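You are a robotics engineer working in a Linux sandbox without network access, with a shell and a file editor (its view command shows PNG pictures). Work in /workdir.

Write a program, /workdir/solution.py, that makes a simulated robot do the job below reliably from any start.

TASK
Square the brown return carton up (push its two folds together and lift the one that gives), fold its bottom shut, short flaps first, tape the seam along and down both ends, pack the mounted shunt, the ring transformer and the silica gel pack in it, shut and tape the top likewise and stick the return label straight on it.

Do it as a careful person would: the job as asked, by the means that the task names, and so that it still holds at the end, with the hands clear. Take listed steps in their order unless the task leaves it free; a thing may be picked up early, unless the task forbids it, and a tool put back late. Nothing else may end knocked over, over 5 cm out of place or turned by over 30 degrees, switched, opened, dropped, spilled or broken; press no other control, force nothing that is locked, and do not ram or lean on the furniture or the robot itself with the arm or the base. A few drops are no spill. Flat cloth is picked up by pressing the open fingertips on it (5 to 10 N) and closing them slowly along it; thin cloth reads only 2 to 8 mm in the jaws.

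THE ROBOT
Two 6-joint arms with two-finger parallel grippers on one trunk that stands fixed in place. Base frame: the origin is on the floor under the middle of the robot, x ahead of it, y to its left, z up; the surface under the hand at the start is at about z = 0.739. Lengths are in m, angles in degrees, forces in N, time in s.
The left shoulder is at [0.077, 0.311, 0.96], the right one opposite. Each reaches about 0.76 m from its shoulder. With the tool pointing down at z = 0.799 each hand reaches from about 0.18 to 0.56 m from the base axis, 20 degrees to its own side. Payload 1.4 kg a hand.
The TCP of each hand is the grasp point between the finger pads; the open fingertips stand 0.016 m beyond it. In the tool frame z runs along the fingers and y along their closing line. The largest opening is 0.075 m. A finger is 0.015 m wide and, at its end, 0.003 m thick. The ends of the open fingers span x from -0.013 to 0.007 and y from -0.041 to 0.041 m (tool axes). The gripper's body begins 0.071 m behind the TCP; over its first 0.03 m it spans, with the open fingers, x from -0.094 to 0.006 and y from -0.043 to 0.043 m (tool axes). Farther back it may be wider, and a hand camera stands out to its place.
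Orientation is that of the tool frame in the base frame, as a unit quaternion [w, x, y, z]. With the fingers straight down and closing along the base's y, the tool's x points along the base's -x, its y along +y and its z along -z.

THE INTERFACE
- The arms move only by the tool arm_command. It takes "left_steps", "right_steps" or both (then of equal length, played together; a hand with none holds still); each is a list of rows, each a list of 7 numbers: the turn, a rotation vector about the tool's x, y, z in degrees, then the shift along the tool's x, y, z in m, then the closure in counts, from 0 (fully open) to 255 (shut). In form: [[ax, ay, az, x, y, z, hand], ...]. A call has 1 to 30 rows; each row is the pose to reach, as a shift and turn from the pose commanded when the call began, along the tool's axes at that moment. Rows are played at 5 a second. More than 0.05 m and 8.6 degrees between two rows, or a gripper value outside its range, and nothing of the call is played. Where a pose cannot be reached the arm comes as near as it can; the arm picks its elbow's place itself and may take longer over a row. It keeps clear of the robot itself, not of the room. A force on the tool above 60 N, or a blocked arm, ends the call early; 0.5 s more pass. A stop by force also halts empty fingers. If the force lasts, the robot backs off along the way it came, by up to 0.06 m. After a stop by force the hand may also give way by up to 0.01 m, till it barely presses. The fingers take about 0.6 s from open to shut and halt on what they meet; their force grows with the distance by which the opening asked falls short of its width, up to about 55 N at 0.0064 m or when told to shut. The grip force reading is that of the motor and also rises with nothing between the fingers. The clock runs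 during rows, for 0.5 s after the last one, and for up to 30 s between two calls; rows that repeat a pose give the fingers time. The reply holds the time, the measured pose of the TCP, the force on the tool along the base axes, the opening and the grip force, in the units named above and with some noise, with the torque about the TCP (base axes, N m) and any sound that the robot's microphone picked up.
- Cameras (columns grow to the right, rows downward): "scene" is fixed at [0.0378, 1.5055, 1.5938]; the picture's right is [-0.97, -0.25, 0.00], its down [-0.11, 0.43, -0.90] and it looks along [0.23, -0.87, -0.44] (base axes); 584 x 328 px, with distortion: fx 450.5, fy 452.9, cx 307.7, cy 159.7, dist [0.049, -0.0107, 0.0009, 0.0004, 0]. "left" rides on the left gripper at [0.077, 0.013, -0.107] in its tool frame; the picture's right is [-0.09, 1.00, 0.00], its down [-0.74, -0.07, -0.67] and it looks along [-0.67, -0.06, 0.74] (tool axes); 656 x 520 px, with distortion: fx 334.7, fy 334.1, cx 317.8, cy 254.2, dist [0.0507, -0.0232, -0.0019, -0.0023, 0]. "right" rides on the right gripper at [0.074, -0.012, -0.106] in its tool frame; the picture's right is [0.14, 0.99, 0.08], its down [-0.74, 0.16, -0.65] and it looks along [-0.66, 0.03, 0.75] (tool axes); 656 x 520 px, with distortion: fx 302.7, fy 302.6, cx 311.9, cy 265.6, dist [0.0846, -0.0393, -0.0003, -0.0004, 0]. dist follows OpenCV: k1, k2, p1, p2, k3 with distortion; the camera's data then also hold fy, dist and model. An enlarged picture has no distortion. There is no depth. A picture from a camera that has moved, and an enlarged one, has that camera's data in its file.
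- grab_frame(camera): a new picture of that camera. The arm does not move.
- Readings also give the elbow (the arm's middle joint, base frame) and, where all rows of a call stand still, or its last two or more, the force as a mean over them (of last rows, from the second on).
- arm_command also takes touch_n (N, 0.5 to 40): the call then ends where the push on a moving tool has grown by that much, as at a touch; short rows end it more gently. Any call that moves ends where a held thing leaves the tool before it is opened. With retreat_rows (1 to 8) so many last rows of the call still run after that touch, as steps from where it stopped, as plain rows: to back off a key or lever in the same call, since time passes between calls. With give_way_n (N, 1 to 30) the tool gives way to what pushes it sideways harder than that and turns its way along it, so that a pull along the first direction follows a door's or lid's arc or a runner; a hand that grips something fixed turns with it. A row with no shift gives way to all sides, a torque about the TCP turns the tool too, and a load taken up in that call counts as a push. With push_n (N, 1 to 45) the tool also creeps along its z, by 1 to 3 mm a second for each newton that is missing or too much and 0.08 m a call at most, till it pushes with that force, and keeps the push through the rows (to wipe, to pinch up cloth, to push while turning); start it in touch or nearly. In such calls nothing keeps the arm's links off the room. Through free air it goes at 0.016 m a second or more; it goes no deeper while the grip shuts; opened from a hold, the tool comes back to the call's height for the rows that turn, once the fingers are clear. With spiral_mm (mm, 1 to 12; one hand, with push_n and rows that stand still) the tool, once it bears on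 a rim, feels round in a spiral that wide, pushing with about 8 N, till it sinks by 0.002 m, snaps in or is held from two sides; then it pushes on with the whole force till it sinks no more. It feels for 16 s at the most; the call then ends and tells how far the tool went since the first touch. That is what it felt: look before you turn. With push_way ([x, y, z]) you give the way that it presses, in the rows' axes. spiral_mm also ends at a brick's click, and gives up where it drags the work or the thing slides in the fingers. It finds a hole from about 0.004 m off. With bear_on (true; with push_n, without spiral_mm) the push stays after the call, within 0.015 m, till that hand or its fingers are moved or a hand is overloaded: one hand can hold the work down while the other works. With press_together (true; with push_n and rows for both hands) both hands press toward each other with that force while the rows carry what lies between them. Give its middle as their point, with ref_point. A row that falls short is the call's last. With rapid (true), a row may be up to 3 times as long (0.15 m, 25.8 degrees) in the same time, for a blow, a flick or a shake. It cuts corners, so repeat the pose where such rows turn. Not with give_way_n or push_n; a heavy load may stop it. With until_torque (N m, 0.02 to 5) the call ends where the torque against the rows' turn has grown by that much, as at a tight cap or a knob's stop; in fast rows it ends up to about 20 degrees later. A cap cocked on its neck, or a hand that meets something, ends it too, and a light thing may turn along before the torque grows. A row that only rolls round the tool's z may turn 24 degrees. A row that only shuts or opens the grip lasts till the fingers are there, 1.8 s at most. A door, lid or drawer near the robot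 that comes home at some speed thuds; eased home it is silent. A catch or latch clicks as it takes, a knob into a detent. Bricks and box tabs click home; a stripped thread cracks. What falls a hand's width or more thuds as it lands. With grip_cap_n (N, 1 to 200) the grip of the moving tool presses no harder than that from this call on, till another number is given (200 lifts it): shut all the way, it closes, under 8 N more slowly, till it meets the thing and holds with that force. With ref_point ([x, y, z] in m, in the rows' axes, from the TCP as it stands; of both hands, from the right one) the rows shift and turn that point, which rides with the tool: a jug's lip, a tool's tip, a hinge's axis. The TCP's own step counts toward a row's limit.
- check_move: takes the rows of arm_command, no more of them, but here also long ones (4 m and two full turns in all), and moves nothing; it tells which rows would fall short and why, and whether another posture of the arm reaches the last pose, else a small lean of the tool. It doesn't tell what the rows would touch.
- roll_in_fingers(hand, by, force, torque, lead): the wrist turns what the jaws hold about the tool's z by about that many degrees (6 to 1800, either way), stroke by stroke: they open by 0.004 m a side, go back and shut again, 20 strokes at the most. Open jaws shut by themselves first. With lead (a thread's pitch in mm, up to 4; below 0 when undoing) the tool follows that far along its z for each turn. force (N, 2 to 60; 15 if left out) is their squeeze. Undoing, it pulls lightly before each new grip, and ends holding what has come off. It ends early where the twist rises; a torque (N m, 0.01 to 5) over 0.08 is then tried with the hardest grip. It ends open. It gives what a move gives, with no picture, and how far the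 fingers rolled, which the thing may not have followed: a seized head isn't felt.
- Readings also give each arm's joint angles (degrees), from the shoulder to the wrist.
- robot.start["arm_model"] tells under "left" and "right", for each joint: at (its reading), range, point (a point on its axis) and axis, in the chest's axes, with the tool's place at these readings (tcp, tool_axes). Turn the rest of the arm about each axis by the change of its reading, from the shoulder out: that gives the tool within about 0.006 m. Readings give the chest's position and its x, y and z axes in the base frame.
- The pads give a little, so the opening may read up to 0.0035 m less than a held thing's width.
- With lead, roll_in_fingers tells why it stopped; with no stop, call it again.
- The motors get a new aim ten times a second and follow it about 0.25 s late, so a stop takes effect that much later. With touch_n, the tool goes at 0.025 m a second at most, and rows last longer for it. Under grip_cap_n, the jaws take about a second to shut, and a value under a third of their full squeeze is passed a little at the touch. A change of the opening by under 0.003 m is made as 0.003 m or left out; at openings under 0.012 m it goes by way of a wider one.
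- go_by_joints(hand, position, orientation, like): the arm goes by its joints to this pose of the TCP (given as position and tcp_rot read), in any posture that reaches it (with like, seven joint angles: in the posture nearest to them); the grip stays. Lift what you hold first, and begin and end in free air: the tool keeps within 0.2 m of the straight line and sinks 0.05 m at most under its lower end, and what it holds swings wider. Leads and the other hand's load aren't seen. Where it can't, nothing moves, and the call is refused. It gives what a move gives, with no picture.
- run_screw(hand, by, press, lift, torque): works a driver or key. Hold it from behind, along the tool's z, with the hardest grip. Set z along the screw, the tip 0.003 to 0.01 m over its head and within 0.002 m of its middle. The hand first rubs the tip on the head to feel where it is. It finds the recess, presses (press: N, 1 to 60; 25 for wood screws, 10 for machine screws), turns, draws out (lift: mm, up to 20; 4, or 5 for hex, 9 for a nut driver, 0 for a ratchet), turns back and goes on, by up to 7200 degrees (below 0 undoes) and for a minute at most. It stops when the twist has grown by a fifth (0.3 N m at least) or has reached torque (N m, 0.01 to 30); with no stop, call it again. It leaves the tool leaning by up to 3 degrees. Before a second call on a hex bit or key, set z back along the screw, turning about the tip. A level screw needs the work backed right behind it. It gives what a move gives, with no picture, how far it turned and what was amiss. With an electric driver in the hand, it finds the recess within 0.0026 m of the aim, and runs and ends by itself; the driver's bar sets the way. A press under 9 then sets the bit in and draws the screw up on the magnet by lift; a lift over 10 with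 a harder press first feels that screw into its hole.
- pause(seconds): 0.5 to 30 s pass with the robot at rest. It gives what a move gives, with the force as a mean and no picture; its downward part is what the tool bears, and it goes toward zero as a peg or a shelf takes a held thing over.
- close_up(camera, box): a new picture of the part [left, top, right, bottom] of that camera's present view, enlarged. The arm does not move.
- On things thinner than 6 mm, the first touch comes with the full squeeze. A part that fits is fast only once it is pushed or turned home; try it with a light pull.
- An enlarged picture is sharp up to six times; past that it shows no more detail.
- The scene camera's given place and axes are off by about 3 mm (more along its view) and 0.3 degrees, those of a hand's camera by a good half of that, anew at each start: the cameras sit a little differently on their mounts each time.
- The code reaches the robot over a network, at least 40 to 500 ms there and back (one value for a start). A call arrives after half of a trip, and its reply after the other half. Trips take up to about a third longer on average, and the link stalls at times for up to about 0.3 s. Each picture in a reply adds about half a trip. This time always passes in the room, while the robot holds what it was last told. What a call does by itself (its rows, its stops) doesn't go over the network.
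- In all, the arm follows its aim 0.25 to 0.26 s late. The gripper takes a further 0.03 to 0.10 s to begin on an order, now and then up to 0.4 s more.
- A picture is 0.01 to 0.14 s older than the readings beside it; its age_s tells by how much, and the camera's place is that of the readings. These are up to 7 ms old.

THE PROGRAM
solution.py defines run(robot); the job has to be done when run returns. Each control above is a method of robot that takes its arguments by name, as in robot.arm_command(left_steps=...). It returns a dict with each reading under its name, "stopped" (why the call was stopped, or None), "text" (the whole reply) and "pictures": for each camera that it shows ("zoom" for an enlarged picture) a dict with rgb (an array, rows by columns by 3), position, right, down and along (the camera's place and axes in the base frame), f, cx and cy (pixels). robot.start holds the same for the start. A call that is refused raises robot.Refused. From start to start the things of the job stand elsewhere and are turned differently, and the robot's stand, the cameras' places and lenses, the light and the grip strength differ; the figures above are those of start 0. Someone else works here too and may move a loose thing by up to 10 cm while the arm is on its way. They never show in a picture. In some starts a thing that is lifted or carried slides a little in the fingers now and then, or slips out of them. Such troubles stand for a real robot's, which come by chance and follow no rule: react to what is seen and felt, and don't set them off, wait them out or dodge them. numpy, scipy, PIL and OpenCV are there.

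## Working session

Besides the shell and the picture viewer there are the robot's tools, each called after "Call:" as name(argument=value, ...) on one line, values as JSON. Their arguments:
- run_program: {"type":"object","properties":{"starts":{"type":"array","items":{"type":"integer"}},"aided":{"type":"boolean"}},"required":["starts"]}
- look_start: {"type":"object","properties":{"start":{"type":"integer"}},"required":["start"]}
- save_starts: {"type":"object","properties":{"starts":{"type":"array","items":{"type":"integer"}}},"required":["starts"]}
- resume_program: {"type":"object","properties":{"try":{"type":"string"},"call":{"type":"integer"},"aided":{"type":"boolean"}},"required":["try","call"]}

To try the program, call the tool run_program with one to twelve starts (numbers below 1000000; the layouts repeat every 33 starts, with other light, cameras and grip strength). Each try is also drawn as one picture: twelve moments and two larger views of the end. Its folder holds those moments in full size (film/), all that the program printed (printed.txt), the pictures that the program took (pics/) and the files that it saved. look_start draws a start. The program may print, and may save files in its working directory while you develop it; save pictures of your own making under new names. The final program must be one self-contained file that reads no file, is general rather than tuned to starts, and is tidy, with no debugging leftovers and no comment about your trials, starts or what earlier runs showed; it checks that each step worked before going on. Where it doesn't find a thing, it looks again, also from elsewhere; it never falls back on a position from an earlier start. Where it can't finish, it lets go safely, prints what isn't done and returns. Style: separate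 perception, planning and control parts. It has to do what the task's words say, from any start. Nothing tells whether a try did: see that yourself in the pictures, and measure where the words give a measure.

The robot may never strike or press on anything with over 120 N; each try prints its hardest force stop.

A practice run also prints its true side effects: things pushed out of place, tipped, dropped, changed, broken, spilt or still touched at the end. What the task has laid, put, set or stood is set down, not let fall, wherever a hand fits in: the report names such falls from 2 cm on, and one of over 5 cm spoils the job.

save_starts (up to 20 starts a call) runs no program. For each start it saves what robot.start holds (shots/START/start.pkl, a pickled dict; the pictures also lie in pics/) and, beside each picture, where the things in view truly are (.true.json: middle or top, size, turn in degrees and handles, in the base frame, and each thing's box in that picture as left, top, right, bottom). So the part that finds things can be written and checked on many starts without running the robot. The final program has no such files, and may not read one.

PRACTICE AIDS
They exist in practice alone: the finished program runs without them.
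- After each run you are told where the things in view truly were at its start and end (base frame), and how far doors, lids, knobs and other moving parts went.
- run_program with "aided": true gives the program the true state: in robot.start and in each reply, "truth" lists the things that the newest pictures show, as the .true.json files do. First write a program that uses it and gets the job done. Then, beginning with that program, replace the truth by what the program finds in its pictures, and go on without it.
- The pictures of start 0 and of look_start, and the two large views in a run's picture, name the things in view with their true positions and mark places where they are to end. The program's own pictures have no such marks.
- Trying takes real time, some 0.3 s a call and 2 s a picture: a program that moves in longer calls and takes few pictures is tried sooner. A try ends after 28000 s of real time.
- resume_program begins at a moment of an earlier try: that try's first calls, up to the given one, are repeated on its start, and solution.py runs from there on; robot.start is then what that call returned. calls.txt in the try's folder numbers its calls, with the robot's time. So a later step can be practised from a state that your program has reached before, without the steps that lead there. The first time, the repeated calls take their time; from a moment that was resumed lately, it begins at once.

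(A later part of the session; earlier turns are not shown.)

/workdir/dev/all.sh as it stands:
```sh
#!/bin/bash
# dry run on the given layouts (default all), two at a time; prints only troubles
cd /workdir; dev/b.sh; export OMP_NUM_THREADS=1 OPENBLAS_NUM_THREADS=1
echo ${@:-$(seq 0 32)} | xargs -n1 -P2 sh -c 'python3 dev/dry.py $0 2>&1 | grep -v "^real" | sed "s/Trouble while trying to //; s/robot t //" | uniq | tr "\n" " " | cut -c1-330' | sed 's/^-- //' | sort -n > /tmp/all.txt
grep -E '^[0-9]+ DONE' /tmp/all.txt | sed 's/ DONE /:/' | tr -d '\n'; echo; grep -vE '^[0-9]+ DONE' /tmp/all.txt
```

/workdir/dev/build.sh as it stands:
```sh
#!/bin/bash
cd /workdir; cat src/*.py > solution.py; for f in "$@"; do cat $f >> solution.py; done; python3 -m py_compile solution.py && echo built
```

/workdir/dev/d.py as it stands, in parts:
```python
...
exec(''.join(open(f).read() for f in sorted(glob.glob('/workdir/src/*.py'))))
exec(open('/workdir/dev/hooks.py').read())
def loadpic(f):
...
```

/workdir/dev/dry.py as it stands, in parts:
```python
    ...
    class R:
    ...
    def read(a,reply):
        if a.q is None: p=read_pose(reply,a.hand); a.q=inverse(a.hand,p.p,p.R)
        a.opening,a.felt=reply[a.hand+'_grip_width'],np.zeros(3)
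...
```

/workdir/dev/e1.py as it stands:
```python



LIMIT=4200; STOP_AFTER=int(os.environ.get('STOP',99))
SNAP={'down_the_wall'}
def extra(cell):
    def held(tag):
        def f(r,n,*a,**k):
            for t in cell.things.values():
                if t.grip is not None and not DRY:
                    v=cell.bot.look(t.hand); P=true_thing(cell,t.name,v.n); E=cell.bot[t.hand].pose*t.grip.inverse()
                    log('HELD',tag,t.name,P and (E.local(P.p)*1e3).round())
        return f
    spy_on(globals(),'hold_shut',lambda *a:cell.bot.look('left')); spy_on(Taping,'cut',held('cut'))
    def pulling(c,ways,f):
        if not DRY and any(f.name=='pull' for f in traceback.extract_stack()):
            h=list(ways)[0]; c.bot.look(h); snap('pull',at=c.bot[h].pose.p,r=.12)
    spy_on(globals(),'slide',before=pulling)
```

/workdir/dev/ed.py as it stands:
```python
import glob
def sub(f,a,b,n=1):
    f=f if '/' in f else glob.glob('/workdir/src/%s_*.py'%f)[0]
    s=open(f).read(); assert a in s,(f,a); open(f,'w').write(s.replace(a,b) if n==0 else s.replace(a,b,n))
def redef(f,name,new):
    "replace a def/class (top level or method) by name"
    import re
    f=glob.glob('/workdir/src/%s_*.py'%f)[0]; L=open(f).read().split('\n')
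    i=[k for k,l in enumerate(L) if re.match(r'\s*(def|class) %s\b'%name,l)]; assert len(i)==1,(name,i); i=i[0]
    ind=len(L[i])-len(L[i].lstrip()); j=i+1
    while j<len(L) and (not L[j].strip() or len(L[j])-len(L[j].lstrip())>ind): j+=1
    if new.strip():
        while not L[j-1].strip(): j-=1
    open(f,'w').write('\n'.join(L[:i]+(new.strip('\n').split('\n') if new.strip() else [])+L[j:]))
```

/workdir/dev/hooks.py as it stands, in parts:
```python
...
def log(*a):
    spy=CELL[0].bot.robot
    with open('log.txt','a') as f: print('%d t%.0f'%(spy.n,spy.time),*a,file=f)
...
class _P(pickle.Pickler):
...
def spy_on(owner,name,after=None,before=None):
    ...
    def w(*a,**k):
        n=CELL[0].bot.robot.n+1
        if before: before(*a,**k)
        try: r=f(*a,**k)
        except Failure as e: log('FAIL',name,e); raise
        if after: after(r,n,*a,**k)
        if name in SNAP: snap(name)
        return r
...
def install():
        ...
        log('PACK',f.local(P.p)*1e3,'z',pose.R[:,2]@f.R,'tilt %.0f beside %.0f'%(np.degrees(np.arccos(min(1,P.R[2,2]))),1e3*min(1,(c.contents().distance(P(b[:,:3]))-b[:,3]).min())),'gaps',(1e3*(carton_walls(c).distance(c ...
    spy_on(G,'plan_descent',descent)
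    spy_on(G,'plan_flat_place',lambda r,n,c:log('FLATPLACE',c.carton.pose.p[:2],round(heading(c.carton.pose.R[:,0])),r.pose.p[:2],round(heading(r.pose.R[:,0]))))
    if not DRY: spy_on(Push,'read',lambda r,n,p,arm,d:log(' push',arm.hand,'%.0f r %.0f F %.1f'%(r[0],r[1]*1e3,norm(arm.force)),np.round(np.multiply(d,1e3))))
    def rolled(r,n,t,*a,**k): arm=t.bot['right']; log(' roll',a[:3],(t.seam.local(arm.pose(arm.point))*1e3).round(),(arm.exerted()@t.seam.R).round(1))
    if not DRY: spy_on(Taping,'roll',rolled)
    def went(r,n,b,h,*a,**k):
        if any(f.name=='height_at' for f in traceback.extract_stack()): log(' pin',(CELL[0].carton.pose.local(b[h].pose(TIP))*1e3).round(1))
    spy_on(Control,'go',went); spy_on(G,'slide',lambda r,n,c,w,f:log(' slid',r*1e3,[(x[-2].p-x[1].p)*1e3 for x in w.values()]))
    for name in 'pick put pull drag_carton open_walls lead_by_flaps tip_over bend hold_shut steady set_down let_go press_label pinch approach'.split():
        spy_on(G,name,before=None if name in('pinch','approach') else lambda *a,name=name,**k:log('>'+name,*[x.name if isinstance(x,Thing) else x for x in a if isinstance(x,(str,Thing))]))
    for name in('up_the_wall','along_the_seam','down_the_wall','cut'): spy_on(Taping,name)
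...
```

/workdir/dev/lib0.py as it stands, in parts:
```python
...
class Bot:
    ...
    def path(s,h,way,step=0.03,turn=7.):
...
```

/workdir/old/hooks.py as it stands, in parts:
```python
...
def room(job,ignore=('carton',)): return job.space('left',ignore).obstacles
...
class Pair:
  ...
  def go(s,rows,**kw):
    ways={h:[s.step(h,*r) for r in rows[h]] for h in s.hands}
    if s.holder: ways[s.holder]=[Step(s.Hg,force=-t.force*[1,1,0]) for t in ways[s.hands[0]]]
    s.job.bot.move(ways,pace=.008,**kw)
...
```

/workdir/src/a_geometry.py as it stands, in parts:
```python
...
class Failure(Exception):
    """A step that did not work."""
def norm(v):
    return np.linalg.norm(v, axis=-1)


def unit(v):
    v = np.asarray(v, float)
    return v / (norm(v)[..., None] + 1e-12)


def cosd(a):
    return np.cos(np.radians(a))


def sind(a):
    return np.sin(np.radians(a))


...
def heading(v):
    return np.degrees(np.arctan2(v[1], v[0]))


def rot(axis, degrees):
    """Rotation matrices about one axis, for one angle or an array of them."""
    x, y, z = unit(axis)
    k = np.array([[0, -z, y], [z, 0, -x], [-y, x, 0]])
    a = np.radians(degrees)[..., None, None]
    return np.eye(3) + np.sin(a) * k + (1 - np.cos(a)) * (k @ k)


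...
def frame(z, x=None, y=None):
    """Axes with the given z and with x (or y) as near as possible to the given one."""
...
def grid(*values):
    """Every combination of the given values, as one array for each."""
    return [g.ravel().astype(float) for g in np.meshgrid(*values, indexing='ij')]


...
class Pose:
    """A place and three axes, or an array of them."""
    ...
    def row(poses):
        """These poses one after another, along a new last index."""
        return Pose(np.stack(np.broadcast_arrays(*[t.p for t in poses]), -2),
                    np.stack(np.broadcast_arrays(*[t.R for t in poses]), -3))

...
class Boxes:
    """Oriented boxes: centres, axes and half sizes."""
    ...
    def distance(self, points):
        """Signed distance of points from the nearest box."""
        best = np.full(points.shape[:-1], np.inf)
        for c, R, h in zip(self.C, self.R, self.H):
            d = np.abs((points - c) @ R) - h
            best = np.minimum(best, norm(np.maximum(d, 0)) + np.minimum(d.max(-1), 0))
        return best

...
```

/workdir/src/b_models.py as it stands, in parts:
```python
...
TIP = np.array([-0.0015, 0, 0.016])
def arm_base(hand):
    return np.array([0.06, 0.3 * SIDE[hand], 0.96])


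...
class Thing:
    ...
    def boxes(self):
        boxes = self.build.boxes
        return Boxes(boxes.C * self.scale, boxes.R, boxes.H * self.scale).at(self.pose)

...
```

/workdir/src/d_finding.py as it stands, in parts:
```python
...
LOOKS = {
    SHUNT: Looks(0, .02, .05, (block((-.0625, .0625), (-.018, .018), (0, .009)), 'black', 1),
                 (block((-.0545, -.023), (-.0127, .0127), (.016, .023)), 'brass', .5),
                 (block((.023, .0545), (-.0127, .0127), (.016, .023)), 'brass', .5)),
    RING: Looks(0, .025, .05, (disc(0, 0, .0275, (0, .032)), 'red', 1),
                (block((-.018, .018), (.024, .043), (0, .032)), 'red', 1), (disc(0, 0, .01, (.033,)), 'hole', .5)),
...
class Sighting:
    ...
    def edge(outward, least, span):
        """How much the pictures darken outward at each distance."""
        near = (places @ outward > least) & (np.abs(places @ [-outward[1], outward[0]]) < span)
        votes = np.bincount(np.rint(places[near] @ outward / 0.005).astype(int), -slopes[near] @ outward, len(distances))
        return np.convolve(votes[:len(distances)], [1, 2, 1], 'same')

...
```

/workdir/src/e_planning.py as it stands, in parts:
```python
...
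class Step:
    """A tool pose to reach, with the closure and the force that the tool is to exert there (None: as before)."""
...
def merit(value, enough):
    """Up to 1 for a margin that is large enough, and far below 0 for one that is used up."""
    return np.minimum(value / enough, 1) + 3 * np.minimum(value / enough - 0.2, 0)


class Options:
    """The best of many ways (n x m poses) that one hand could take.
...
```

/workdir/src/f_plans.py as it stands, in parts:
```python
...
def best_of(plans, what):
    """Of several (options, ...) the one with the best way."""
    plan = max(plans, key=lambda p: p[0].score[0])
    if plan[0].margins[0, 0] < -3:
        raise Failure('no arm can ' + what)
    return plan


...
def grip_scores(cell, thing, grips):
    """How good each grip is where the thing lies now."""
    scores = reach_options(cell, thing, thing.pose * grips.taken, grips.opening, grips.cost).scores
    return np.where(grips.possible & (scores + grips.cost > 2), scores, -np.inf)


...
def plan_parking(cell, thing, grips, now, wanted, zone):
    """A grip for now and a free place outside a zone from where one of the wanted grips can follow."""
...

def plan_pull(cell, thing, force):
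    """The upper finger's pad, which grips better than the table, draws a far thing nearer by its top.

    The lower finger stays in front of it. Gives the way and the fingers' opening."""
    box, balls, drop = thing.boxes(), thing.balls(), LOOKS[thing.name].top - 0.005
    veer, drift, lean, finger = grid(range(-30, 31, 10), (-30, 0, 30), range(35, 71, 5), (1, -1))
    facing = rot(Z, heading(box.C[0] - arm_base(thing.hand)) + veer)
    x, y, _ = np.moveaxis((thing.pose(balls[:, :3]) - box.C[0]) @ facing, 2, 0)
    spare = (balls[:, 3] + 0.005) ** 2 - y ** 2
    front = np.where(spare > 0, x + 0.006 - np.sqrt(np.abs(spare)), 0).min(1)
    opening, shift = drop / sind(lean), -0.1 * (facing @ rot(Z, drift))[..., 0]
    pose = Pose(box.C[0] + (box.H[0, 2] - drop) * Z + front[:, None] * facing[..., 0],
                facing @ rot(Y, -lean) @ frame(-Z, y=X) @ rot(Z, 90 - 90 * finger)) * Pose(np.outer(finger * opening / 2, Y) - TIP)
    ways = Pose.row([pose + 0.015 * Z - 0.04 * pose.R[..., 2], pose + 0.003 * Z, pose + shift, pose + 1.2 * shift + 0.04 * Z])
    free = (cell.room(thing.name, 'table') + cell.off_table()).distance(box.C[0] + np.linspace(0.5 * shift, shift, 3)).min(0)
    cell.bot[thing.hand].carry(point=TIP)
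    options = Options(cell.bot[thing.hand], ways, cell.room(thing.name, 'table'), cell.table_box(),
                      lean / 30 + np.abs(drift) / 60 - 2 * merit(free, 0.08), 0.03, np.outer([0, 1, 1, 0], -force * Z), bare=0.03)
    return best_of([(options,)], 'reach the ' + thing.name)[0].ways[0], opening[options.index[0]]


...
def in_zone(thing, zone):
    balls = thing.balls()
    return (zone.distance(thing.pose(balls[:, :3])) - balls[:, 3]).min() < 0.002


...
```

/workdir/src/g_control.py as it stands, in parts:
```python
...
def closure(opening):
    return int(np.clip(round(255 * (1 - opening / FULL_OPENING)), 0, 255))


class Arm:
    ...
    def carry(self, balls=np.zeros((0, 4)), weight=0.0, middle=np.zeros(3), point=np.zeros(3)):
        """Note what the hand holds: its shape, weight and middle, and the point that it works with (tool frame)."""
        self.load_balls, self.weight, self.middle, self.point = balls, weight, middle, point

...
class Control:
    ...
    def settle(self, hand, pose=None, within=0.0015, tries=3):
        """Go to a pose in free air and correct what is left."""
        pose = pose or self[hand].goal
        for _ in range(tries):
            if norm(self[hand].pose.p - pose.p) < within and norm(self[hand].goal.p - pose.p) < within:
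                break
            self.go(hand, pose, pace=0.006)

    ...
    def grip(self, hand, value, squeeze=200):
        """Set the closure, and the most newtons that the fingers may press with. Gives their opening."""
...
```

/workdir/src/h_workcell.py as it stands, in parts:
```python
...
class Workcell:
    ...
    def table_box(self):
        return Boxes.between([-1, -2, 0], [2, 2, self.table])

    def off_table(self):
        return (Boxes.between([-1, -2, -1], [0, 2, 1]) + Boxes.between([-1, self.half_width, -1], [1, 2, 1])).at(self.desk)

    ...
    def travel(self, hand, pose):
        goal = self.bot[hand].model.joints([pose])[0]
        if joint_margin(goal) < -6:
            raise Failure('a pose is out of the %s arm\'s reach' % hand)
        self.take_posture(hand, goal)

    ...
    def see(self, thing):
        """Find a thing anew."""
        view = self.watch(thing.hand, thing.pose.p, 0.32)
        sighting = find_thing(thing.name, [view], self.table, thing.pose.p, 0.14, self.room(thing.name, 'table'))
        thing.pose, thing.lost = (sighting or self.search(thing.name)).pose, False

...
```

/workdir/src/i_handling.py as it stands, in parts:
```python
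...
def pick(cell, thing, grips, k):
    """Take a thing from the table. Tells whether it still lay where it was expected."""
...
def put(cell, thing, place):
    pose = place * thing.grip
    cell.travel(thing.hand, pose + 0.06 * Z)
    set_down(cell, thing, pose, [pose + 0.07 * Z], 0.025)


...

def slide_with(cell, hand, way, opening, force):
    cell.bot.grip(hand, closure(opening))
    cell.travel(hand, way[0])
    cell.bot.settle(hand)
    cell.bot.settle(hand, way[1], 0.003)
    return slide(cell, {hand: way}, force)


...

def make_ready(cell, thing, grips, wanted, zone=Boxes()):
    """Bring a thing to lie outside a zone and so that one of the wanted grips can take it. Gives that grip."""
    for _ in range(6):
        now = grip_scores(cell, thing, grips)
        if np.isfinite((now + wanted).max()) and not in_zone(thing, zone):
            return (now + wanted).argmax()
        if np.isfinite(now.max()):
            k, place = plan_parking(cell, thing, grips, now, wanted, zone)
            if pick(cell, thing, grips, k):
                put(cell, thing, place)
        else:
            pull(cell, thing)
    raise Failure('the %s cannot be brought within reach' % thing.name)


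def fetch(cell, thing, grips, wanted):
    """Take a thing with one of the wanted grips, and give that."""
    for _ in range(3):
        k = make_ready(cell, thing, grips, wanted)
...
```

View /workdir/dev/m.png

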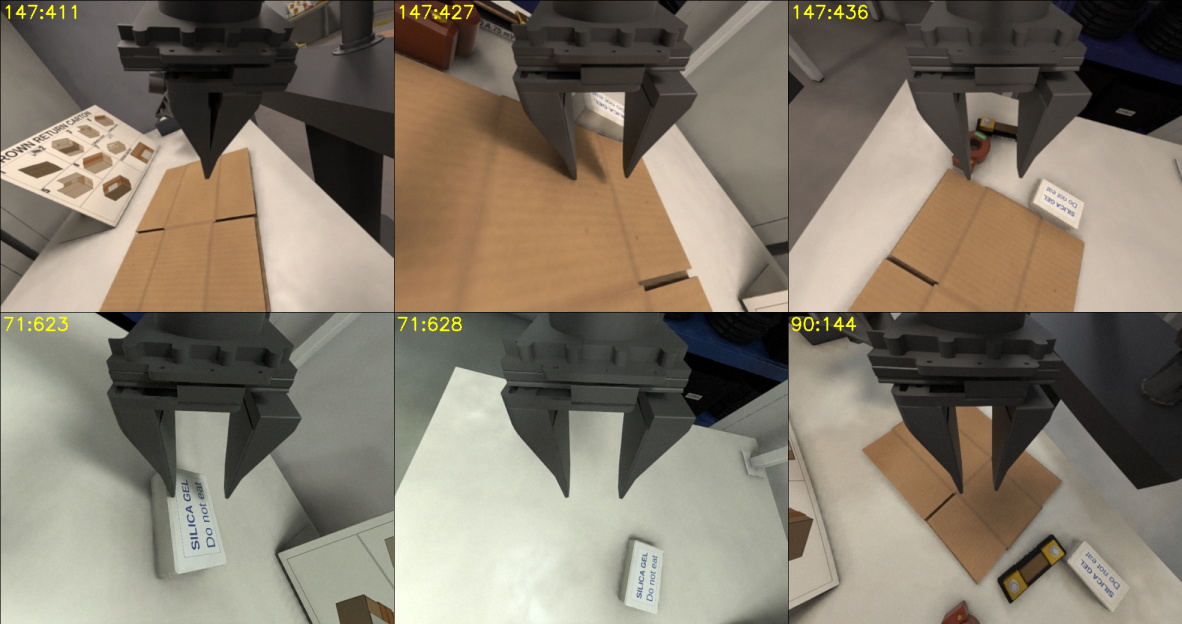

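```bash
cd /workdir && cat > /tmp/e2.py <<'EOF'
import sys; sys.path.insert(0,'/workdir/dev')
from ed import *
redef('f','plan_pull','''def plan_pull(cell, thing, force, hook):
    """A way to draw a far thing nearer, and the fingers' opening.

    The upper finger's pad bears on its top while the lower finger stays in front of it; or both hook over its far edge."""
    box, balls, drop = thing.boxes(), thing.balls(), 0.008 if hook else LOOKS[thing.name].top - 0.005
    veer, drift, lean, finger = grid(range(-30, 31, 10), (-30, 0, 30), range(35, 71, 5), (1, -1))
    facing = rot(Z, heading(box.C[0] - arm_base(thing.hand)) + veer)
    x, y, _ = np.moveaxis((thing.pose(balls[:, :3]) - box.C[0]) @ facing, 2, 0)
    chord = np.sqrt(np.maximum((balls[:, 3] + 0.005) ** 2 - y ** 2, 0))
    if hook:
        ahead, opening = ((x + chord) * (chord > 0)).max(1) + drop / cosd(lean), np.zeros(len(lean))
    else:
        ahead, opening = ((x - chord + 0.006) * (chord > 0)).min(1), drop / sind(lean)
    shift = -0.1 * (facing @ rot(Z, drift))[..., 0]
    pose = Pose(box.C[0] + (box.H[0, 2] - drop) * Z + ahead[:, None] * facing[..., 0],
                facing @ rot(Y, -lean) @ frame(-Z, y=X) @ rot(Z, 90 - 90 * finger)) * Pose(np.outer(finger * opening / 2, Y) - TIP)
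    ways = Pose.row([pose + 0.015 * Z - 0.04 * pose.R[..., 2], pose + 0.003 * Z, pose + shift, pose + 1.2 * shift + 0.04 * Z])
    free = (cell.room(thing.name, 'table') + cell.off_table()).distance(box.C[0] + np.linspace(0.5 * shift, shift, 3)).min(0)
    cell.bot[thing.hand].carry(point=TIP)
    options = Options(cell.bot[thing.hand], ways, cell.room(thing.name, 'table'), cell.table_box(),
                      lean / 30 + np.abs(drift) / 60 - 2 * merit(free, 0.08), 0.03, np.outer([0, 1, 1, 0], -force * Z), bare=0.03)
    return best_of([(options,)], 'reach the ' + thing.name)[0].ways[0], opening[options.index[0]]
''')
redef('i','slide_with','')
redef('i','slide','')
redef('i','pull','''def pull(cell, thing, hook, force=4.0):
    """Press on a thing and draw it nearer. Tells whether it came along.

    The hand is braced for as much drag as there turns out to be, so that this doesn't tilt it off its pad."""
    bot, hand, before = cell.bot, thing.hand, thing.pose
    way, opening = plan_pull(cell, thing, force, hook)
    bot.grip(hand, closure(opening))
    cell.travel(hand, way[0])
    bot.settle(hand)
    bot.settle(hand, way[1], 0.003)
    thing.lost, drag = True, 0.35 * force * unit(way[2].p - way[1].p)
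    bot.go(hand, Step(way[1], force=-force * Z), Step(way[1], force=drag - force * Z), pace=0.008)
    for _ in range(4):
        bot.go(hand, Step(way[2], force=drag - force * Z), pace=0.008)
        lag = (way[2].p - bot[hand].pose.p) * [1, 1, 0]
        if norm(lag) < 0.007:
            break
        drag = drag + 110 * lag
        drag /= max(1, norm(drag) / force)
    bot.go(hand, Step(way[2] - lag, force=-force * Z), Step(way[2] - lag, force=0 * Z), way[3], pace=0.008)
    thing.pose = before + 0.8 * (way[2].p - lag - way[1].p) * [1, 1, 0]
    cell.see(thing)
    return norm(thing.pose.p - before.p) > 0.025
''')
redef('i','make_ready','''def make_ready(cell, thing, grips, wanted, zone=Boxes()):
    """Bring a thing to lie outside a zone and so that one of the wanted grips can take it. Gives that grip."""
    checked = hook = False
    for _ in range(8):
        now = grip_scores(cell, thing, grips)
        if np.isfinite((now + wanted).max()) and not in_zone(thing, zone):
            return (now + wanted).argmax()
        if np.isfinite(now.max()):
            k, place = plan_parking(cell, thing, grips, now, wanted, zone)
            if pick(cell, thing, grips, k):
                put(cell, thing, place)
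        elif not checked:
            cell.see(thing)
            checked = True
        elif not pull(cell, thing, hook):
            hook = not hook
    raise Failure('the %s cannot be brought within reach' % thing.name)
''')
sub('/workdir/dev/hooks.py',"""; spy_on(G,'slide',lambda r,n,c,w,f:log(' slid',r*1e3,[(x[-2].p-x[1].p)*1e3 for x in w.values()]))""","""; spy_on(G,'pull',lambda r,n,c,t,h:log(' pulled',r,'hook',h))""")
s=open('/workdir/dev/e1.py').read(); s=s[:s.index('    def pulling')]; open('/workdir/dev/e1.py','w').write(s)
EOF
python3 /tmp/e2.py; cat > dev/x.py <<'EOF'
STOP_AFTER=8
_pull=pull
def pull(cell,thing,hook): return _pull(cell,thing,True)
EOF
dev/build.sh dev/hooks.py dev/e1.py dev/x.py; export OMP_NUM_THREADS=1 OPENBLAS_NUM_THREADS=1; (python3 dev/dry.py 5 & python3 dev/dry.py 4; wait) 2>&1 | tail; grep -h "reach the" /tmp/dry/[45]/log.txt; cut -d' ' -f1,2 runs/068_start71/ckpts.txt | tr '\n' ';';  cut -d' ' -f1,2 runs/068_start70/ckpts.txt | tr '\n' ';'
```

```text
built
Trouble while trying to pack the silica gel pack: no arm can reach the silica gel pack.
Trouble while trying to pack the silica gel pack: no arm can reach the silica gel pack.
Trouble while trying to pack the silica gel pack: no arm can reach the silica gel pack.
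Trouble while trying to pack the silica gel pack: no arm can reach the silica gel pack.
Trouble while trying to pack the silica gel pack: no arm can reach the silica gel pack.
Trouble while trying to pack the silica gel pack: no arm can reach the silica gel pack.
FAILED 8 pack the silica gel pack
DONE
real 40 cpu 36
robot t 1005
330 t876 PLAN reach the silica gel pack [14. 16. 17.] []
344 t929 FAIL best_of no arm can reach the silica gel pack
344 t929 FAIL pull no arm can reach the silica gel pack
344 t929 FAIL pull no arm can reach the silica gel pack
344 t929 TROUBLE Trouble while trying to pack the silica gel pack: no arm can reach the silica gel pack.
348 t941 FAIL best_of no arm can reach the silica gel pack
348 t941 FAIL pull no arm can reach the silica gel pack
348 t941 FAIL pull no arm can reach the silica gel pack
348 t941 TROUBLE Trouble while trying to pack the silica gel pack: no arm can reach the silica gel pack.
352 t952 FAIL best_of no arm can reach the silica gel pack
352 t952 FAIL pull no arm can reach the silica gel pack
352 t952 FAIL pull no arm can reach the silica gel pack
352 t952 TROUBLE Trouble while trying to pack the silica gel pack: no arm can reach the silica gel pack.
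356 t962 FAIL best_of no arm can reach the silica gel pack
356 t962 FAIL pull no arm can reach the silica gel pack
356 t962 FAIL pull no arm can reach the silica gel pack
356 t962 TROUBLE Trouble while trying to pack the silica gel pack: no arm can reach the silica gel pack.
360 t973 FAIL best_of no arm can reach the silica gel pack
360 t973 FAIL pull no arm can reach the silica gel pack
360 t973 FAIL pull no arm can reach the silica gel pack
360 t973 TROUBLE Trouble while trying to pack the silica gel pack: no arm can reach the silica gel pack.
364 t984 FAIL best_of no arm can reach the silica gel pack
364 t984 FAIL pull no arm can reach the silica gel pack
364 t984 FAIL pull no arm can reach the silica gel pack
364 t984 TROUBLE Trouble while trying to pack the silica gel pack: no arm can reach the silica gel pack.
368 t994 FAIL best_of no arm can reach the silica gel pack
368 t994 FAIL pull no arm can reach the silica gel pack
368 t994 FAIL pull no arm can reach the silica gel pack
368 t994 TROUBLE Trouble while trying to pack the silica gel pack: no arm can reach the silica gel pack.
372 t1005 FAIL best_of no arm can reach the silica gel pack
372 t1005 FAIL pull no arm can reach the silica gel pack
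372 t1005 FAIL pull no arm can reach the silica gel pack
372 t1005 TROUBLE Trouble while trying to pack the silica gel pack: no arm can reach the silica gel pack.
1 64;2 108;3 221;4 283;5 464;6 504;7 527;8 552;9 660;10 758;11 924;12 1001;13 1056;14 1083;1 64;2 138;3 315;4 376;5 450;6 489;7 512;8 536;9 587;10 685;11 775;12 849;13 907;14 940;
```

```bash
cd /workdir && dev/all.sh 22 23 25 27 29 30 31 32 24 15 4 6; cat > dev/x.py <<'EOF'
_pull=pull
def pull(cell,thing,hook):
    try: plan_pull(cell,thing,4.0,True)
    except Failure: return _pull(cell,thing,False)
    log('HOOK',not hook); return _pull(cell,thing,not hook)
EOF
dev/build.sh dev/hooks.py dev/e1.py dev/x.py; mkdir -p bak/src076; cp src/* bak/src076/
```

```text
4:1578 6:1585 15:1567 22:1508 23:1514 24:1570 25:1595 27:1670 29:1624 30:1462 31:1629 32:1554 
built
```

Call:
run_program(starts=[154,155,157,159,161,162,163,164,90,147,136,138], aided=true)

```text
start 154: the program ran to its end; ended at 2200 s after 825 calls; force stops 0; side effects: none; picture: runs/076_start154/film.png
truly, at the start (base frame, m): brown return carton middle [0.454, 0.063, 0.75], turned -68.0 degrees; mounted shunt middle [0.437, 0.248, 0.764], turned -161.0 degrees; brown return carton inside top [0.408, 0.044, 0.826], turned -68.0 degrees; ring transformer middle [0.474, 0.457, 0.766], turned -148.0 degrees; silica gel pack middle [0.552, 0.314, 0.761], turned 55.0 degrees; return label middle [0.386, -0.498, 0.823], turned -65.0 degrees; brown return carton front bottom flap middle [0.367, 0.027, 0.75], turned to 0.0 degrees (shut 90.0, open 0.0); brown return carton left bottom flap middle [0.357, 0.061, 0.756], turned to 0.0 degrees (shut 90.0, open 0.0); brown return carton back bottom flap middle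 [0.424, -0.112, 0.759], turned to 0.0 degrees (shut 90.0, open 0.0); brown return carton left wall middle [0.441, 0.095, 0.756], turned to 2.0 degrees (shut 90.0, open 0.0); brown return carton back wall middle [0.511, -0.076, 0.759], turned to 178.0 degrees (shut 90.0, open 0.0); red tape gun middle [0.481, -0.27, 0.777], turned -16.0 degrees; brown return carton left top flap middle [0.524, 0.129, 0.756], turned to 0.0 degrees (shut 90.0, open 0.0); brown return carton front top flap middle [0.541, 0.098, 0.75], turned to 0.0 degrees (shut 90.0, open 0.0); brown return carton back top flap middle [0.598, -0.041, 0.759], turned to 0.0 degrees (shut 90.0, open 0.0)
truly, at the end (base frame, m): brown return carton middle [0.486, 0.029, 0.805], turned -28.0 degrees; return label middle [0.435, -0.073, 0.863], turned 62.0 degrees; label feeder middle [0.41, -0.487, 0.785], turned -65.0 degrees; red tape gun middle [0.481, -0.27, 0.777], turned -17.0 degrees; brown return carton back wall middle [0.417, -0.108, 0.805], turned to 91.9 degrees (shut 90.0, open 0.0); brown return carton back top flap middle [0.436, -0.075, 0.861], turned to 90.2 degrees (shut 90.0, open 0.0); brown return carton right top flap middle [0.516, -0.075, 0.857], turned to 90.0 degrees (shut 90.0, open 0.0); brown return carton left top flap middle [0.387, -0.004, 0.857], turned to 90.0 degrees (shut 90.0, open 0.0); brown return carton left wall middle [0.353, 0.013, 0.805], turned to 88.1 degrees (shut 90.0, open 0.0); brown return carton back bottom flap middle [0.436, -0.075, 0.75], turned to 90.0 degrees (shut 90.0, open 0.0)
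truly, parts that move: brown return carton front bottom flap turns from 90 (shut) to 0 (open) degrees: 0 at the start, -2.6 to 90.4 on the way, 90 at the end; brown return carton left bottom flap turns from 90 (shut) to 0 (open) degrees: 0 at the start, 0 to 153.8 on the way, 89.7 at the end; brown return carton back bottom flap turns from 90 (shut) to 0 (open) degrees: 0 at the start, -9.9 to 90.4 on the way, 90 at the end; brown return carton left wall turns from 90 (shut) to 0 (open) degrees: 2 at the start, 2 to 135 on the way, 88.1 at the end; brown return carton back wall turns from 90 (shut) to 0 (open) degrees: 178 at the start, 45 to 178 on the way, 91.9 at the end; brown return carton left top flap turns from 90 (shut) to 0 (open) degrees: 0 at the start, -3.8 to 146.4 on the way, 90 at the end; brown return carton front top flap turns from 90 (shut) to 0 (open) degrees: 0 at the start, -6.5 to 90.3 on the way, 90.3 at the end; brown return carton back top flap turns from 90 (shut) to 0 (open) degrees: 0 at the start, -7.2 to 90.3 on the way, 90.2 at the end
DONE
real 3097 cpu 168

start 155: the program ran to its end; ended at 3080 s after 1256 calls; force stops 0; side effects: none; picture: runs/076_start155/film.png
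truly, at the start (base frame, m): brown return carton middle [0.469, 0.102, 0.751], turned -114.0 degrees; mounted shunt middle [0.476, 0.313, 0.764], turned -121.0 degrees; brown return carton inside top [0.424, 0.123, 0.827], turned -114.0 degrees; ring transformer middle [0.37, 0.368, 0.767], turned 84.0 degrees; silica gel pack middle [0.275, 0.131, 0.762], turned 51.0 degrees; brown return carton right bottom flap middle [0.31, -0.029, 0.753], turned to -0.0 degrees (shut 90.0, open 0.0); brown return carton back bottom flap middle [0.321, 0.004, 0.76], turned to 0.0 degrees (shut 90.0, open 0.0); brown return carton back wall middle [0.407, -0.034, 0.76], turned to 178.0 degrees (shut 90.0, open 0.0); brown return carton left bottom flap middle [0.401, 0.171, 0.757], turned to 0.0 degrees (shut 90.0, open 0.0); brown return carton front bottom flap middle [0.383, 0.141, 0.751], turned to 0.0 degrees (shut 90.0, open 0.0); brown return carton back top flap middle [0.492, -0.073, 0.76], turned to 0.0 degrees (shut 90.0, open 0.0); brown return carton left wall middle [0.483, 0.134, 0.757], turned to 2.0 degrees (shut 90.0, open 0.0); red tape gun middle [0.446, -0.266, 0.778], turned 2.0 degrees; brown return carton left top flap middle [0.565, 0.097, 0.757], turned to 0.0 degrees (shut 90.0, open 0.0); brown return carton front top flap middle [0.554, 0.063, 0.751], turned to 0.0 degrees (shut 90.0, open 0.0)
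truly, at the end (base frame, m): brown return carton middle [0.411, -0.106, 0.806], turned 150.0 degrees; return label middle [0.435, -0.064, 0.864], turned -120.0 degrees; red tape gun middle [0.444, -0.265, 0.778], turned 2.0 degrees; label feeder middle [0.506, -0.459, 0.786], turned -92.0 degrees; brown return carton front top flap middle [0.43, -0.073, 0.862], turned to 90.3 degrees (shut 90.0, open 0.0); brown return carton left top flap middle [0.51, -0.075, 0.856], turned to 93.1 degrees (shut 90.0, open 0.0); brown return carton right top flap middle [0.383, 0.0, 0.855], turned to 94.9 degrees (shut 90.0, open 0.0); brown return carton right wall middle [0.349, 0.018, 0.806], turned to 87.4 degrees (shut 90.0, open 0.0); brown return carton front bottom flap middle [0.43, -0.073, 0.751], turned to 90.0 degrees (shut 90.0, open 0.0)
truly, parts that move: brown return carton right bottom flap turns from 90 (shut) to 0 (open) degrees: -0 at the start, -0.7 to 154.9 on the way, 89.7 at the end; brown return carton back bottom flap turns from 90 (shut) to 0 (open) degrees: 0 at the start, -5.3 to 90.4 on the way, 90 at the end; brown return carton back wall turns from 90 (shut) to 0 (open) degrees: 178 at the start, 45 to 178 on the way, 92.6 at the end; brown return carton left bottom flap turns from 90 (shut) to 0 (open) degrees: 0 at the start, 0 to 158.9 on the way, 89.7 at the end; brown return carton front bottom flap turns from 90 (shut) to 0 (open) degrees: 0 at the start, -2.6 to 90.4 on the way, 90 at the end; brown return carton back top flap turns from 90 (shut) to 0 (open) degrees: 0 at the start, -6.2 to 90.4 on the way, 90.4 at the end; brown return carton left wall turns from 90 (shut) to 0 (open) degrees: 2 at the start, 2 to 135 on the way, 87.4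 at the end; brown return carton left top flap turns from 90 (shut) to 0 (open) degrees: 0 at the start, -2.9 to 155.7 on the way, 93.1 at the end
Trouble while trying to square the carton up: the fingertip does not find the lower flap.
Trouble while trying to square the carton up: the fingertip does not find the lower flap.
Trouble while trying to square the carton up: the fingertip does not find the lower flap.
Trouble while trying to square the carton up: the fingertip does not find the lower flap.
Trouble while trying to square the carton up: the fingertip does not find the lower flap.
Trouble while trying to square the carton up: the fingertip does not find the lower flap.
Trouble while trying to square the carton up: the fingertip does not find the lower flap.
Trouble while trying to turn the carton over: the carton has moved.
Trouble while trying to turn the carton over: the fingers missed the flap.
Trouble while trying to turn the carton over: the carton has moved.
DONE
real 4299 cpu 201

start 157: the program ran to its end; ended at 1873 s after 789 calls; force stops 0; side effects: none; picture: runs/076_start157/film.png
truly, at the start (base frame, m): brown return carton middle [0.35, 0.068, 0.733], turned -93.0 degrees; mounted shunt middle [0.51, 0.279, 0.746], turned 92.0 degrees; brown return carton inside top [0.3, 0.07, 0.81], turned -93.0 degrees; ring transformer middle [0.403, 0.275, 0.748], turned -37.0 degrees; silica gel pack middle [0.392, 0.42, 0.746], turned 66.0 degrees; return label middle [0.649, -0.419, 0.807], turned -107.0 degrees; brown return carton back bottom flap middle [0.249, -0.077, 0.742], turned to 0.0 degrees (shut 90.0, open 0.0); brown return carton back wall middle [0.343, -0.082, 0.742], turned to 178.0 degrees (shut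 90.0, open 0.0); brown return carton front bottom flap middle [0.256, 0.072, 0.733], turned to 0.0 degrees (shut 90.0, open 0.0); brown return carton back top flap middle [0.437, -0.086, 0.742], turned to 0.0 degrees (shut 90.0, open 0.0); brown return carton left bottom flap middle [0.262, 0.107, 0.74], turned to 0.0 degrees (shut 90.0, open 0.0); brown return carton left wall middle [0.351, 0.103, 0.74], turned to 2.0 degrees (shut 90.0, open 0.0); brown return carton front top flap middle [0.444, 0.064, 0.733], turned to 0.0 degrees (shut 90.0, open 0.0); brown return carton left top flap middle [0.441, 0.099, 0.74], turned to 0.0 degrees (shut 90.0, open 0.0); red tape gun middle [0.477, -0.253, 0.76], turned 17.0 degrees
truly, at the end (base frame, m): brown return carton middle [0.496, 0.085, 0.789], turned -29.0 degrees; return label middle [0.439, -0.013, 0.847], turned -120.0 degrees; red tape gun middle [0.48, -0.251, 0.76], turned 17.0 degrees; brown return carton left top flap middle [0.398, 0.053, 0.84], turned to 90.3 degrees (shut 90.0, open 0.0); brown return carton left wall middle [0.364, 0.07, 0.789], turned to 87.5 degrees (shut 90.0, open 0.0); brown return carton front top flap middle [0.478, 0.052, 0.844], turned to 90.3 degrees (shut 90.0, open 0.0); brown return carton back wall middle [0.428, -0.052, 0.789], turned to 92.5 degrees (shut 90.0, open 0.0); brown return carton back top flap middle [0.446, -0.019, 0.844], turned to 90.3 degrees (shut 90.0, open 0.0)
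truly, parts that move: brown return carton back bottom flap turns from 90 (shut) to 0 (open) degrees: 0 at the start, -4.8 to 90.4 on the way, 90 at the end; brown return carton back wall turns from 90 (shut) to 0 (open) degrees: 178 at the start, 45 to 178 on the way, 92.5 at the end; brown return carton front bottom flap turns from 90 (shut) to 0 (open) degrees: 0 at the start, -2.5 to 90.5 on the way, 90 at the end; brown return carton back top flap turns from 90 (shut) to 0 (open) degrees: 0 at the start, -7.6 to 90.5 on the way, 90.3 at the end; brown return carton left bottom flap turns from 90 (shut) to 0 (open) degrees: 0 at the start, 0 to 161.1 on the way, 89.7 at the end; brown return carton left wall turns from 90 (shut) to 0 (open) degrees: 2 at the start, 2 to 135 on the way, 87.5 at the end; brown return carton front top flap turns from 90 (shut) to 0 (open) degrees: 0 at the start, -6.8 to 90.4 on the way, 90.3 at the end; brown return carton left top flap turns from 90 (shut) to 0 (open) degrees: 0 at the start, -4.4 to 151.2 on the way, 90.3 at the end
DONE
real 2746 cpu 156

start 159: the program ran to its end; ended at 2041 s after 892 calls; force stops 0; side effects: none; picture: runs/076_start159/film.png
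truly, at the start (base frame, m): brown return carton middle [0.373, -0.071, 0.736], turned -111.0 degrees; mounted shunt middle [0.649, 0.01, 0.748], turned -27.0 degrees; brown return carton inside top [0.327, -0.054, 0.813], turned -111.0 degrees; ring transformer middle [0.452, 0.137, 0.751], turned 120.0 degrees; silica gel pack middle [0.613, 0.124, 0.747], turned 94.0 degrees; return label middle [0.503, -0.638, 0.809], turned -110.0 degrees; brown return carton back wall middle [0.319, -0.211, 0.745], turned to 178.0 degrees (shut 90.0, open 0.0); brown return carton back top flap middle [0.407, -0.245, 0.745], turned to 0.0 degrees (shut 90.0, open 0.0); brown return carton back bottom flap middle [0.232, -0.178, 0.745], turned to 0.0 degrees (shut 90.0, open 0.0); red tape gun middle [0.323, -0.429, 0.763], turned -23.0 degrees; brown return carton front top flap middle [0.46, -0.105, 0.736], turned to 0.0 degrees (shut 90.0, open 0.0); brown return carton left wall middle [0.385, -0.038, 0.742], turned to 2.0 degrees (shut 90.0, open 0.0); brown return carton front bottom flap middle [0.285, -0.038, 0.736], turned to 0.0 degrees (shut 90.0, open 0.0); brown return carton left top flap middle [0.469, -0.071, 0.742], turned to 0.0 degrees (shut 90.0, open 0.0); brown return carton left bottom flap middle [0.301, -0.006, 0.742], turned to 0.0 degrees (shut 90.0, open 0.0)
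truly, at the end (base frame, m): brown return carton middle [0.431, -0.114, 0.792], turned 151.0 degrees; mounted shunt middle [0.473, -0.002, 0.755], turned -28.0 degrees; return label middle [0.452, -0.071, 0.849], turned -120.0 degrees; red tape gun middle [0.341, -0.431, 0.763], turned -23.0 degrees; brown return carton front top flap middle [0.449, -0.081, 0.847], turned to 90.4 degrees (shut 90.0, open 0.0); brown return carton left top flap middle [0.529, -0.082, 0.84], turned to 95.0 degrees (shut 90.0, open 0.0); brown return carton right top flap middle [0.401, -0.009, 0.84], turned to 95.0 degrees (shut 90.0, open 0.0); brown return carton right wall middle [0.367, 0.008, 0.792], turned to 87.4 degrees (shut 90.0, open 0.0)
truly, parts that move: brown return carton back wall turns from 90 (shut) to 0 (open) degrees: 178 at the start, 45 to 178 on the way, 92.6 at the end; brown return carton back top flap turns from 90 (shut) to 0 (open) degrees: 0 at the start, -6 to 90.5 on the way, 90.4 at the end; brown return carton back bottom flap turns from 90 (shut) to 0 (open) degrees: 0 at the start, -5.1 to 90.4 on the way, 90 at the end; brown return carton front top flap turns from 90 (shut) to 0 (open) degrees: 0 at the start, -7.6 to 90.5 on the way, 90.4 at the end; brown return carton left wall turns from 90 (shut) to 0 (open) degrees: 2 at the start, 2 to 135 on the way, 87.4 at the end; brown return carton front bottom flap turns from 90 (shut) to 0 (open) degrees: 0 at the start, -2.8 to 90.4 on the way, 90 at the end; brown return carton left top flap turns from 90 (shut) to 0 (open) degrees: 0 at the start, -4.3 to 160.2 on the way, 95 at the end; brown return carton left bottom flap turns from 90 (shut) to 0 (open) degrees: 0 at the start, 0 to 160.9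 on the way, 89.7 at the end
Trouble while trying to tape the bottom: the right arm fell short.
DONE
real 2896 cpu 174

start 161: the program ran to its end; ended at 2235 s after 983 calls; force stops 0; side effects: none; picture: runs/076_start161/film.png
truly, at the start (base frame, m): brown return carton middle [0.337, 0.128, 0.742], turned -64.0 degrees; mounted shunt middle [0.399, 0.391, 0.756], turned 96.0 degrees; brown return carton inside top [0.292, 0.107, 0.818], turned -64.0 degrees; ring transformer middle [0.516, 0.264, 0.759], turned 133.0 degrees; silica gel pack middle [0.442, 0.492, 0.755], turned 173.0 degrees; return label middle [0.641, -0.363, 0.815], turned -107.0 degrees; brown return carton back bottom flap middle [0.318, -0.048, 0.751], turned to 0.0 degrees (shut 90.0, open 0.0); brown return carton front bottom flap middle [0.253, 0.087, 0.742], turned to 0.0 degrees (shut 90.0, open 0.0); brown return carton back wall middle [0.402, -0.007, 0.751], turned to 178.0 degrees (shut 90.0, open 0.0); brown return carton left bottom flap middle [0.241, 0.121, 0.748], turned to 0.0 degrees (shut 90.0, open 0.0); brown return carton left wall middle [0.322, 0.16, 0.748], turned to 2.0 degrees (shut 90.0, open 0.0); brown return carton left top flap middle [0.403, 0.199, 0.748], turned to 0.0 degrees (shut 90.0, open 0.0); brown return carton back top flap middle [0.487, 0.034, 0.751], turned to 0.0 degrees (shut 90.0, open 0.0); brown return carton front top flap middle [0.422, 0.169, 0.742], turned to 0.0 degrees (shut 90.0, open 0.0); red tape gun middle [0.54, -0.171, 0.769], turned -5.0 degrees
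truly, at the end (base frame, m): brown return carton middle [0.504, 0.115, 0.797], turned -31.0 degrees; brown return carton inside top [0.465, 0.05, 0.748], turned -31.0 degrees; return label middle [0.445, 0.025, 0.855], turned -121.0 degrees; brown return carton left top flap middle [0.405, 0.088, 0.845], turned to 96.1 degrees (shut 90.0, open 0.0); brown return carton left wall middle [0.372, 0.106, 0.797], turned to 87.5 degrees (shut 90.0, open 0.0); brown return carton front top flap middle [0.485, 0.083, 0.853], turned to 90.4 degrees (shut 90.0, open 0.0); brown return carton left bottom flap middle [0.405, 0.088, 0.745], turned to 89.7 degrees (shut 90.0, open 0.0); brown return carton back top flap middle [0.45, 0.013, 0.853], turned to 90.3 degrees (shut 90.0, open 0.0); red tape gun middle [0.542, -0.173, 0.769], turned -6.0 degrees
truly, parts that move: brown return carton back bottom flap turns from 90 (shut) to 0 (open) degrees: 0 at the start, -4.3 to 90.4 on the way, 90 at the end; brown return carton front bottom flap turns from 90 (shut) to 0 (open) degrees: 0 at the start, -2.9 to 90.4 on the way, 90 at the end; brown return carton back wall turns from 90 (shut) to 0 (open) degrees: 178 at the start, 45 to 178 on the way, 92.5 at the end; brown return carton left bottom flap turns from 90 (shut) to 0 (open) degrees: 0 at the start, 0 to 159.7 on the way, 89.7 at the end; brown return carton left wall turns from 90 (shut) to 0 (open) degrees: 2 at the start, 2 to 135 on the way, 87.5 at the end; brown return carton left top flap turns from 90 (shut) to 0 (open) degrees: 0 at the start, -4.6 to 162.1 on the way, 96.1 at the end; brown return carton back top flap turns from 90 (shut) to 0 (open) degrees: 0 at the start, -7.5 to 90.4 on the way, 90.3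 at the end; brown return carton front top flap turns from 90 (shut) to 0 (open) degrees: 0 at the start, -7 to 90.5 on the way, 90.4 at the end
Trouble while trying to find the things: the left arm fell short.
Trouble while trying to find the things: the left arm fell short.
Trouble while trying to find the things: the left arm fell short.
The ring transformer was set down in the carton, but is not seen clearly there.
Trouble while trying to put the tape gun back: a move was stopped: stopped in row 8 (right hand): the held thing left the tool; the commanded pose is now the measured one.
DONE
real 3208 cpu 213

start 162: the program ran to its end; ended at 2075 s after 922 calls; force stops 0; side effects: none; picture: runs/076_start162/film.png
truly, at the start (base frame, m): brown return carton middle [0.405, 0.128, 0.743], turned -91.0 degrees; mounted shunt middle [0.519, 0.299, 0.757], turned -19.0 degrees; brown return carton inside top [0.355, 0.129, 0.82], turned -91.0 degrees; ring transformer middle [0.303, 0.291, 0.759], turned -113.0 degrees; silica gel pack middle [0.621, 0.395, 0.755], turned 84.0 degrees; return label middle [0.628, -0.374, 0.817], turned -86.0 degrees; brown return carton back bottom flap middle [0.309, -0.021, 0.752], turned to 0.0 degrees (shut 90.0, open 0.0); brown return carton back wall middle [0.403, -0.022, 0.752], turned to 178.0 degrees (shut 90.0, open 0.0); brown return carton front bottom flap middle [0.311, 0.129, 0.743], turned to 0.0 degrees (shut 90.0, open 0.0); brown return carton left bottom flap middle [0.316, 0.164, 0.75], turned to 0.0 degrees (shut 90.0, open 0.0); brown return carton left wall middle [0.406, 0.163, 0.75], turned to 2.0 degrees (shut 90.0, open 0.0); brown return carton back top flap middle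 [0.497, -0.023, 0.752], turned to 0.0 degrees (shut 90.0, open 0.0); brown return carton front top flap middle [0.499, 0.127, 0.743], turned to 0.0 degrees (shut 90.0, open 0.0); brown return carton left top flap middle [0.496, 0.162, 0.75], turned to 0.0 degrees (shut 90.0, open 0.0); red tape gun middle [0.408, -0.283, 0.771], turned 18.0 degrees
truly, at the end (base frame, m): brown return carton middle [0.412, -0.108, 0.799], turned 152.0 degrees; return label middle [0.43, -0.062, 0.857], turned -118.0 degrees; red tape gun middle [0.409, -0.284, 0.771], turned 17.0 degrees; brown return carton front top flap middle [0.429, -0.074, 0.854], turned to 90.3 degrees (shut 90.0, open 0.0); brown return carton left top flap middle [0.51, -0.074, 0.849], turned to 93.3 degrees (shut 90.0, open 0.0); brown return carton right top flap middle [0.381, -0.003, 0.851], turned to 90.3 degrees (shut 90.0, open 0.0); brown return carton right wall middle [0.346, 0.014, 0.799], turned to 88.2 degrees (shut 90.0, open 0.0); brown return carton front bottom flap middle [0.429, -0.074, 0.743], turned to 90.0 degrees (shut 90.0, open 0.0)
truly, parts that move: brown return carton back bottom flap turns from 90 (shut) to 0 (open) degrees: 0 at the start, -4.7 to 90.5 on the way, 90 at the end; brown return carton back wall turns from 90 (shut) to 0 (open) degrees: 178 at the start, 45 to 178 on the way, 91.8 at the end; brown return carton front bottom flap turns from 90 (shut) to 0 (open) degrees: 0 at the start, -2.8 to 90.6 on the way, 90 at the end; brown return carton left bottom flap turns from 90 (shut) to 0 (open) degrees: 0 at the start, 0 to 163.5 on the way, 89.7 at the end; brown return carton left wall turns from 90 (shut) to 0 (open) degrees: 2 at the start, 2 to 135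 on the way, 88.2 at the end; brown return carton back top flap turns from 90 (shut) to 0 (open) degrees: 0 at the start, -6.6 to 90.4 on the way, 90.3 at the end; brown return carton front top flap turns from 90 (shut) to 0 (open) degrees: 0 at the start, -6.9 to 90.5 on the way, 90.3 at the end; brown return carton left top flap turns from 90 (shut) to 0 (open) degrees: 0 at the start, -3.5 to 156.8 on the way, 93.3 at the end
Trouble while trying to tape the bottom: the tape does not cover the seam.
DONE
real 3139 cpu 178

start 163: the program ran to its end; ended at 2253 s after 857 calls; force stops 0; side effects: none; picture: runs/076_start163/film.png
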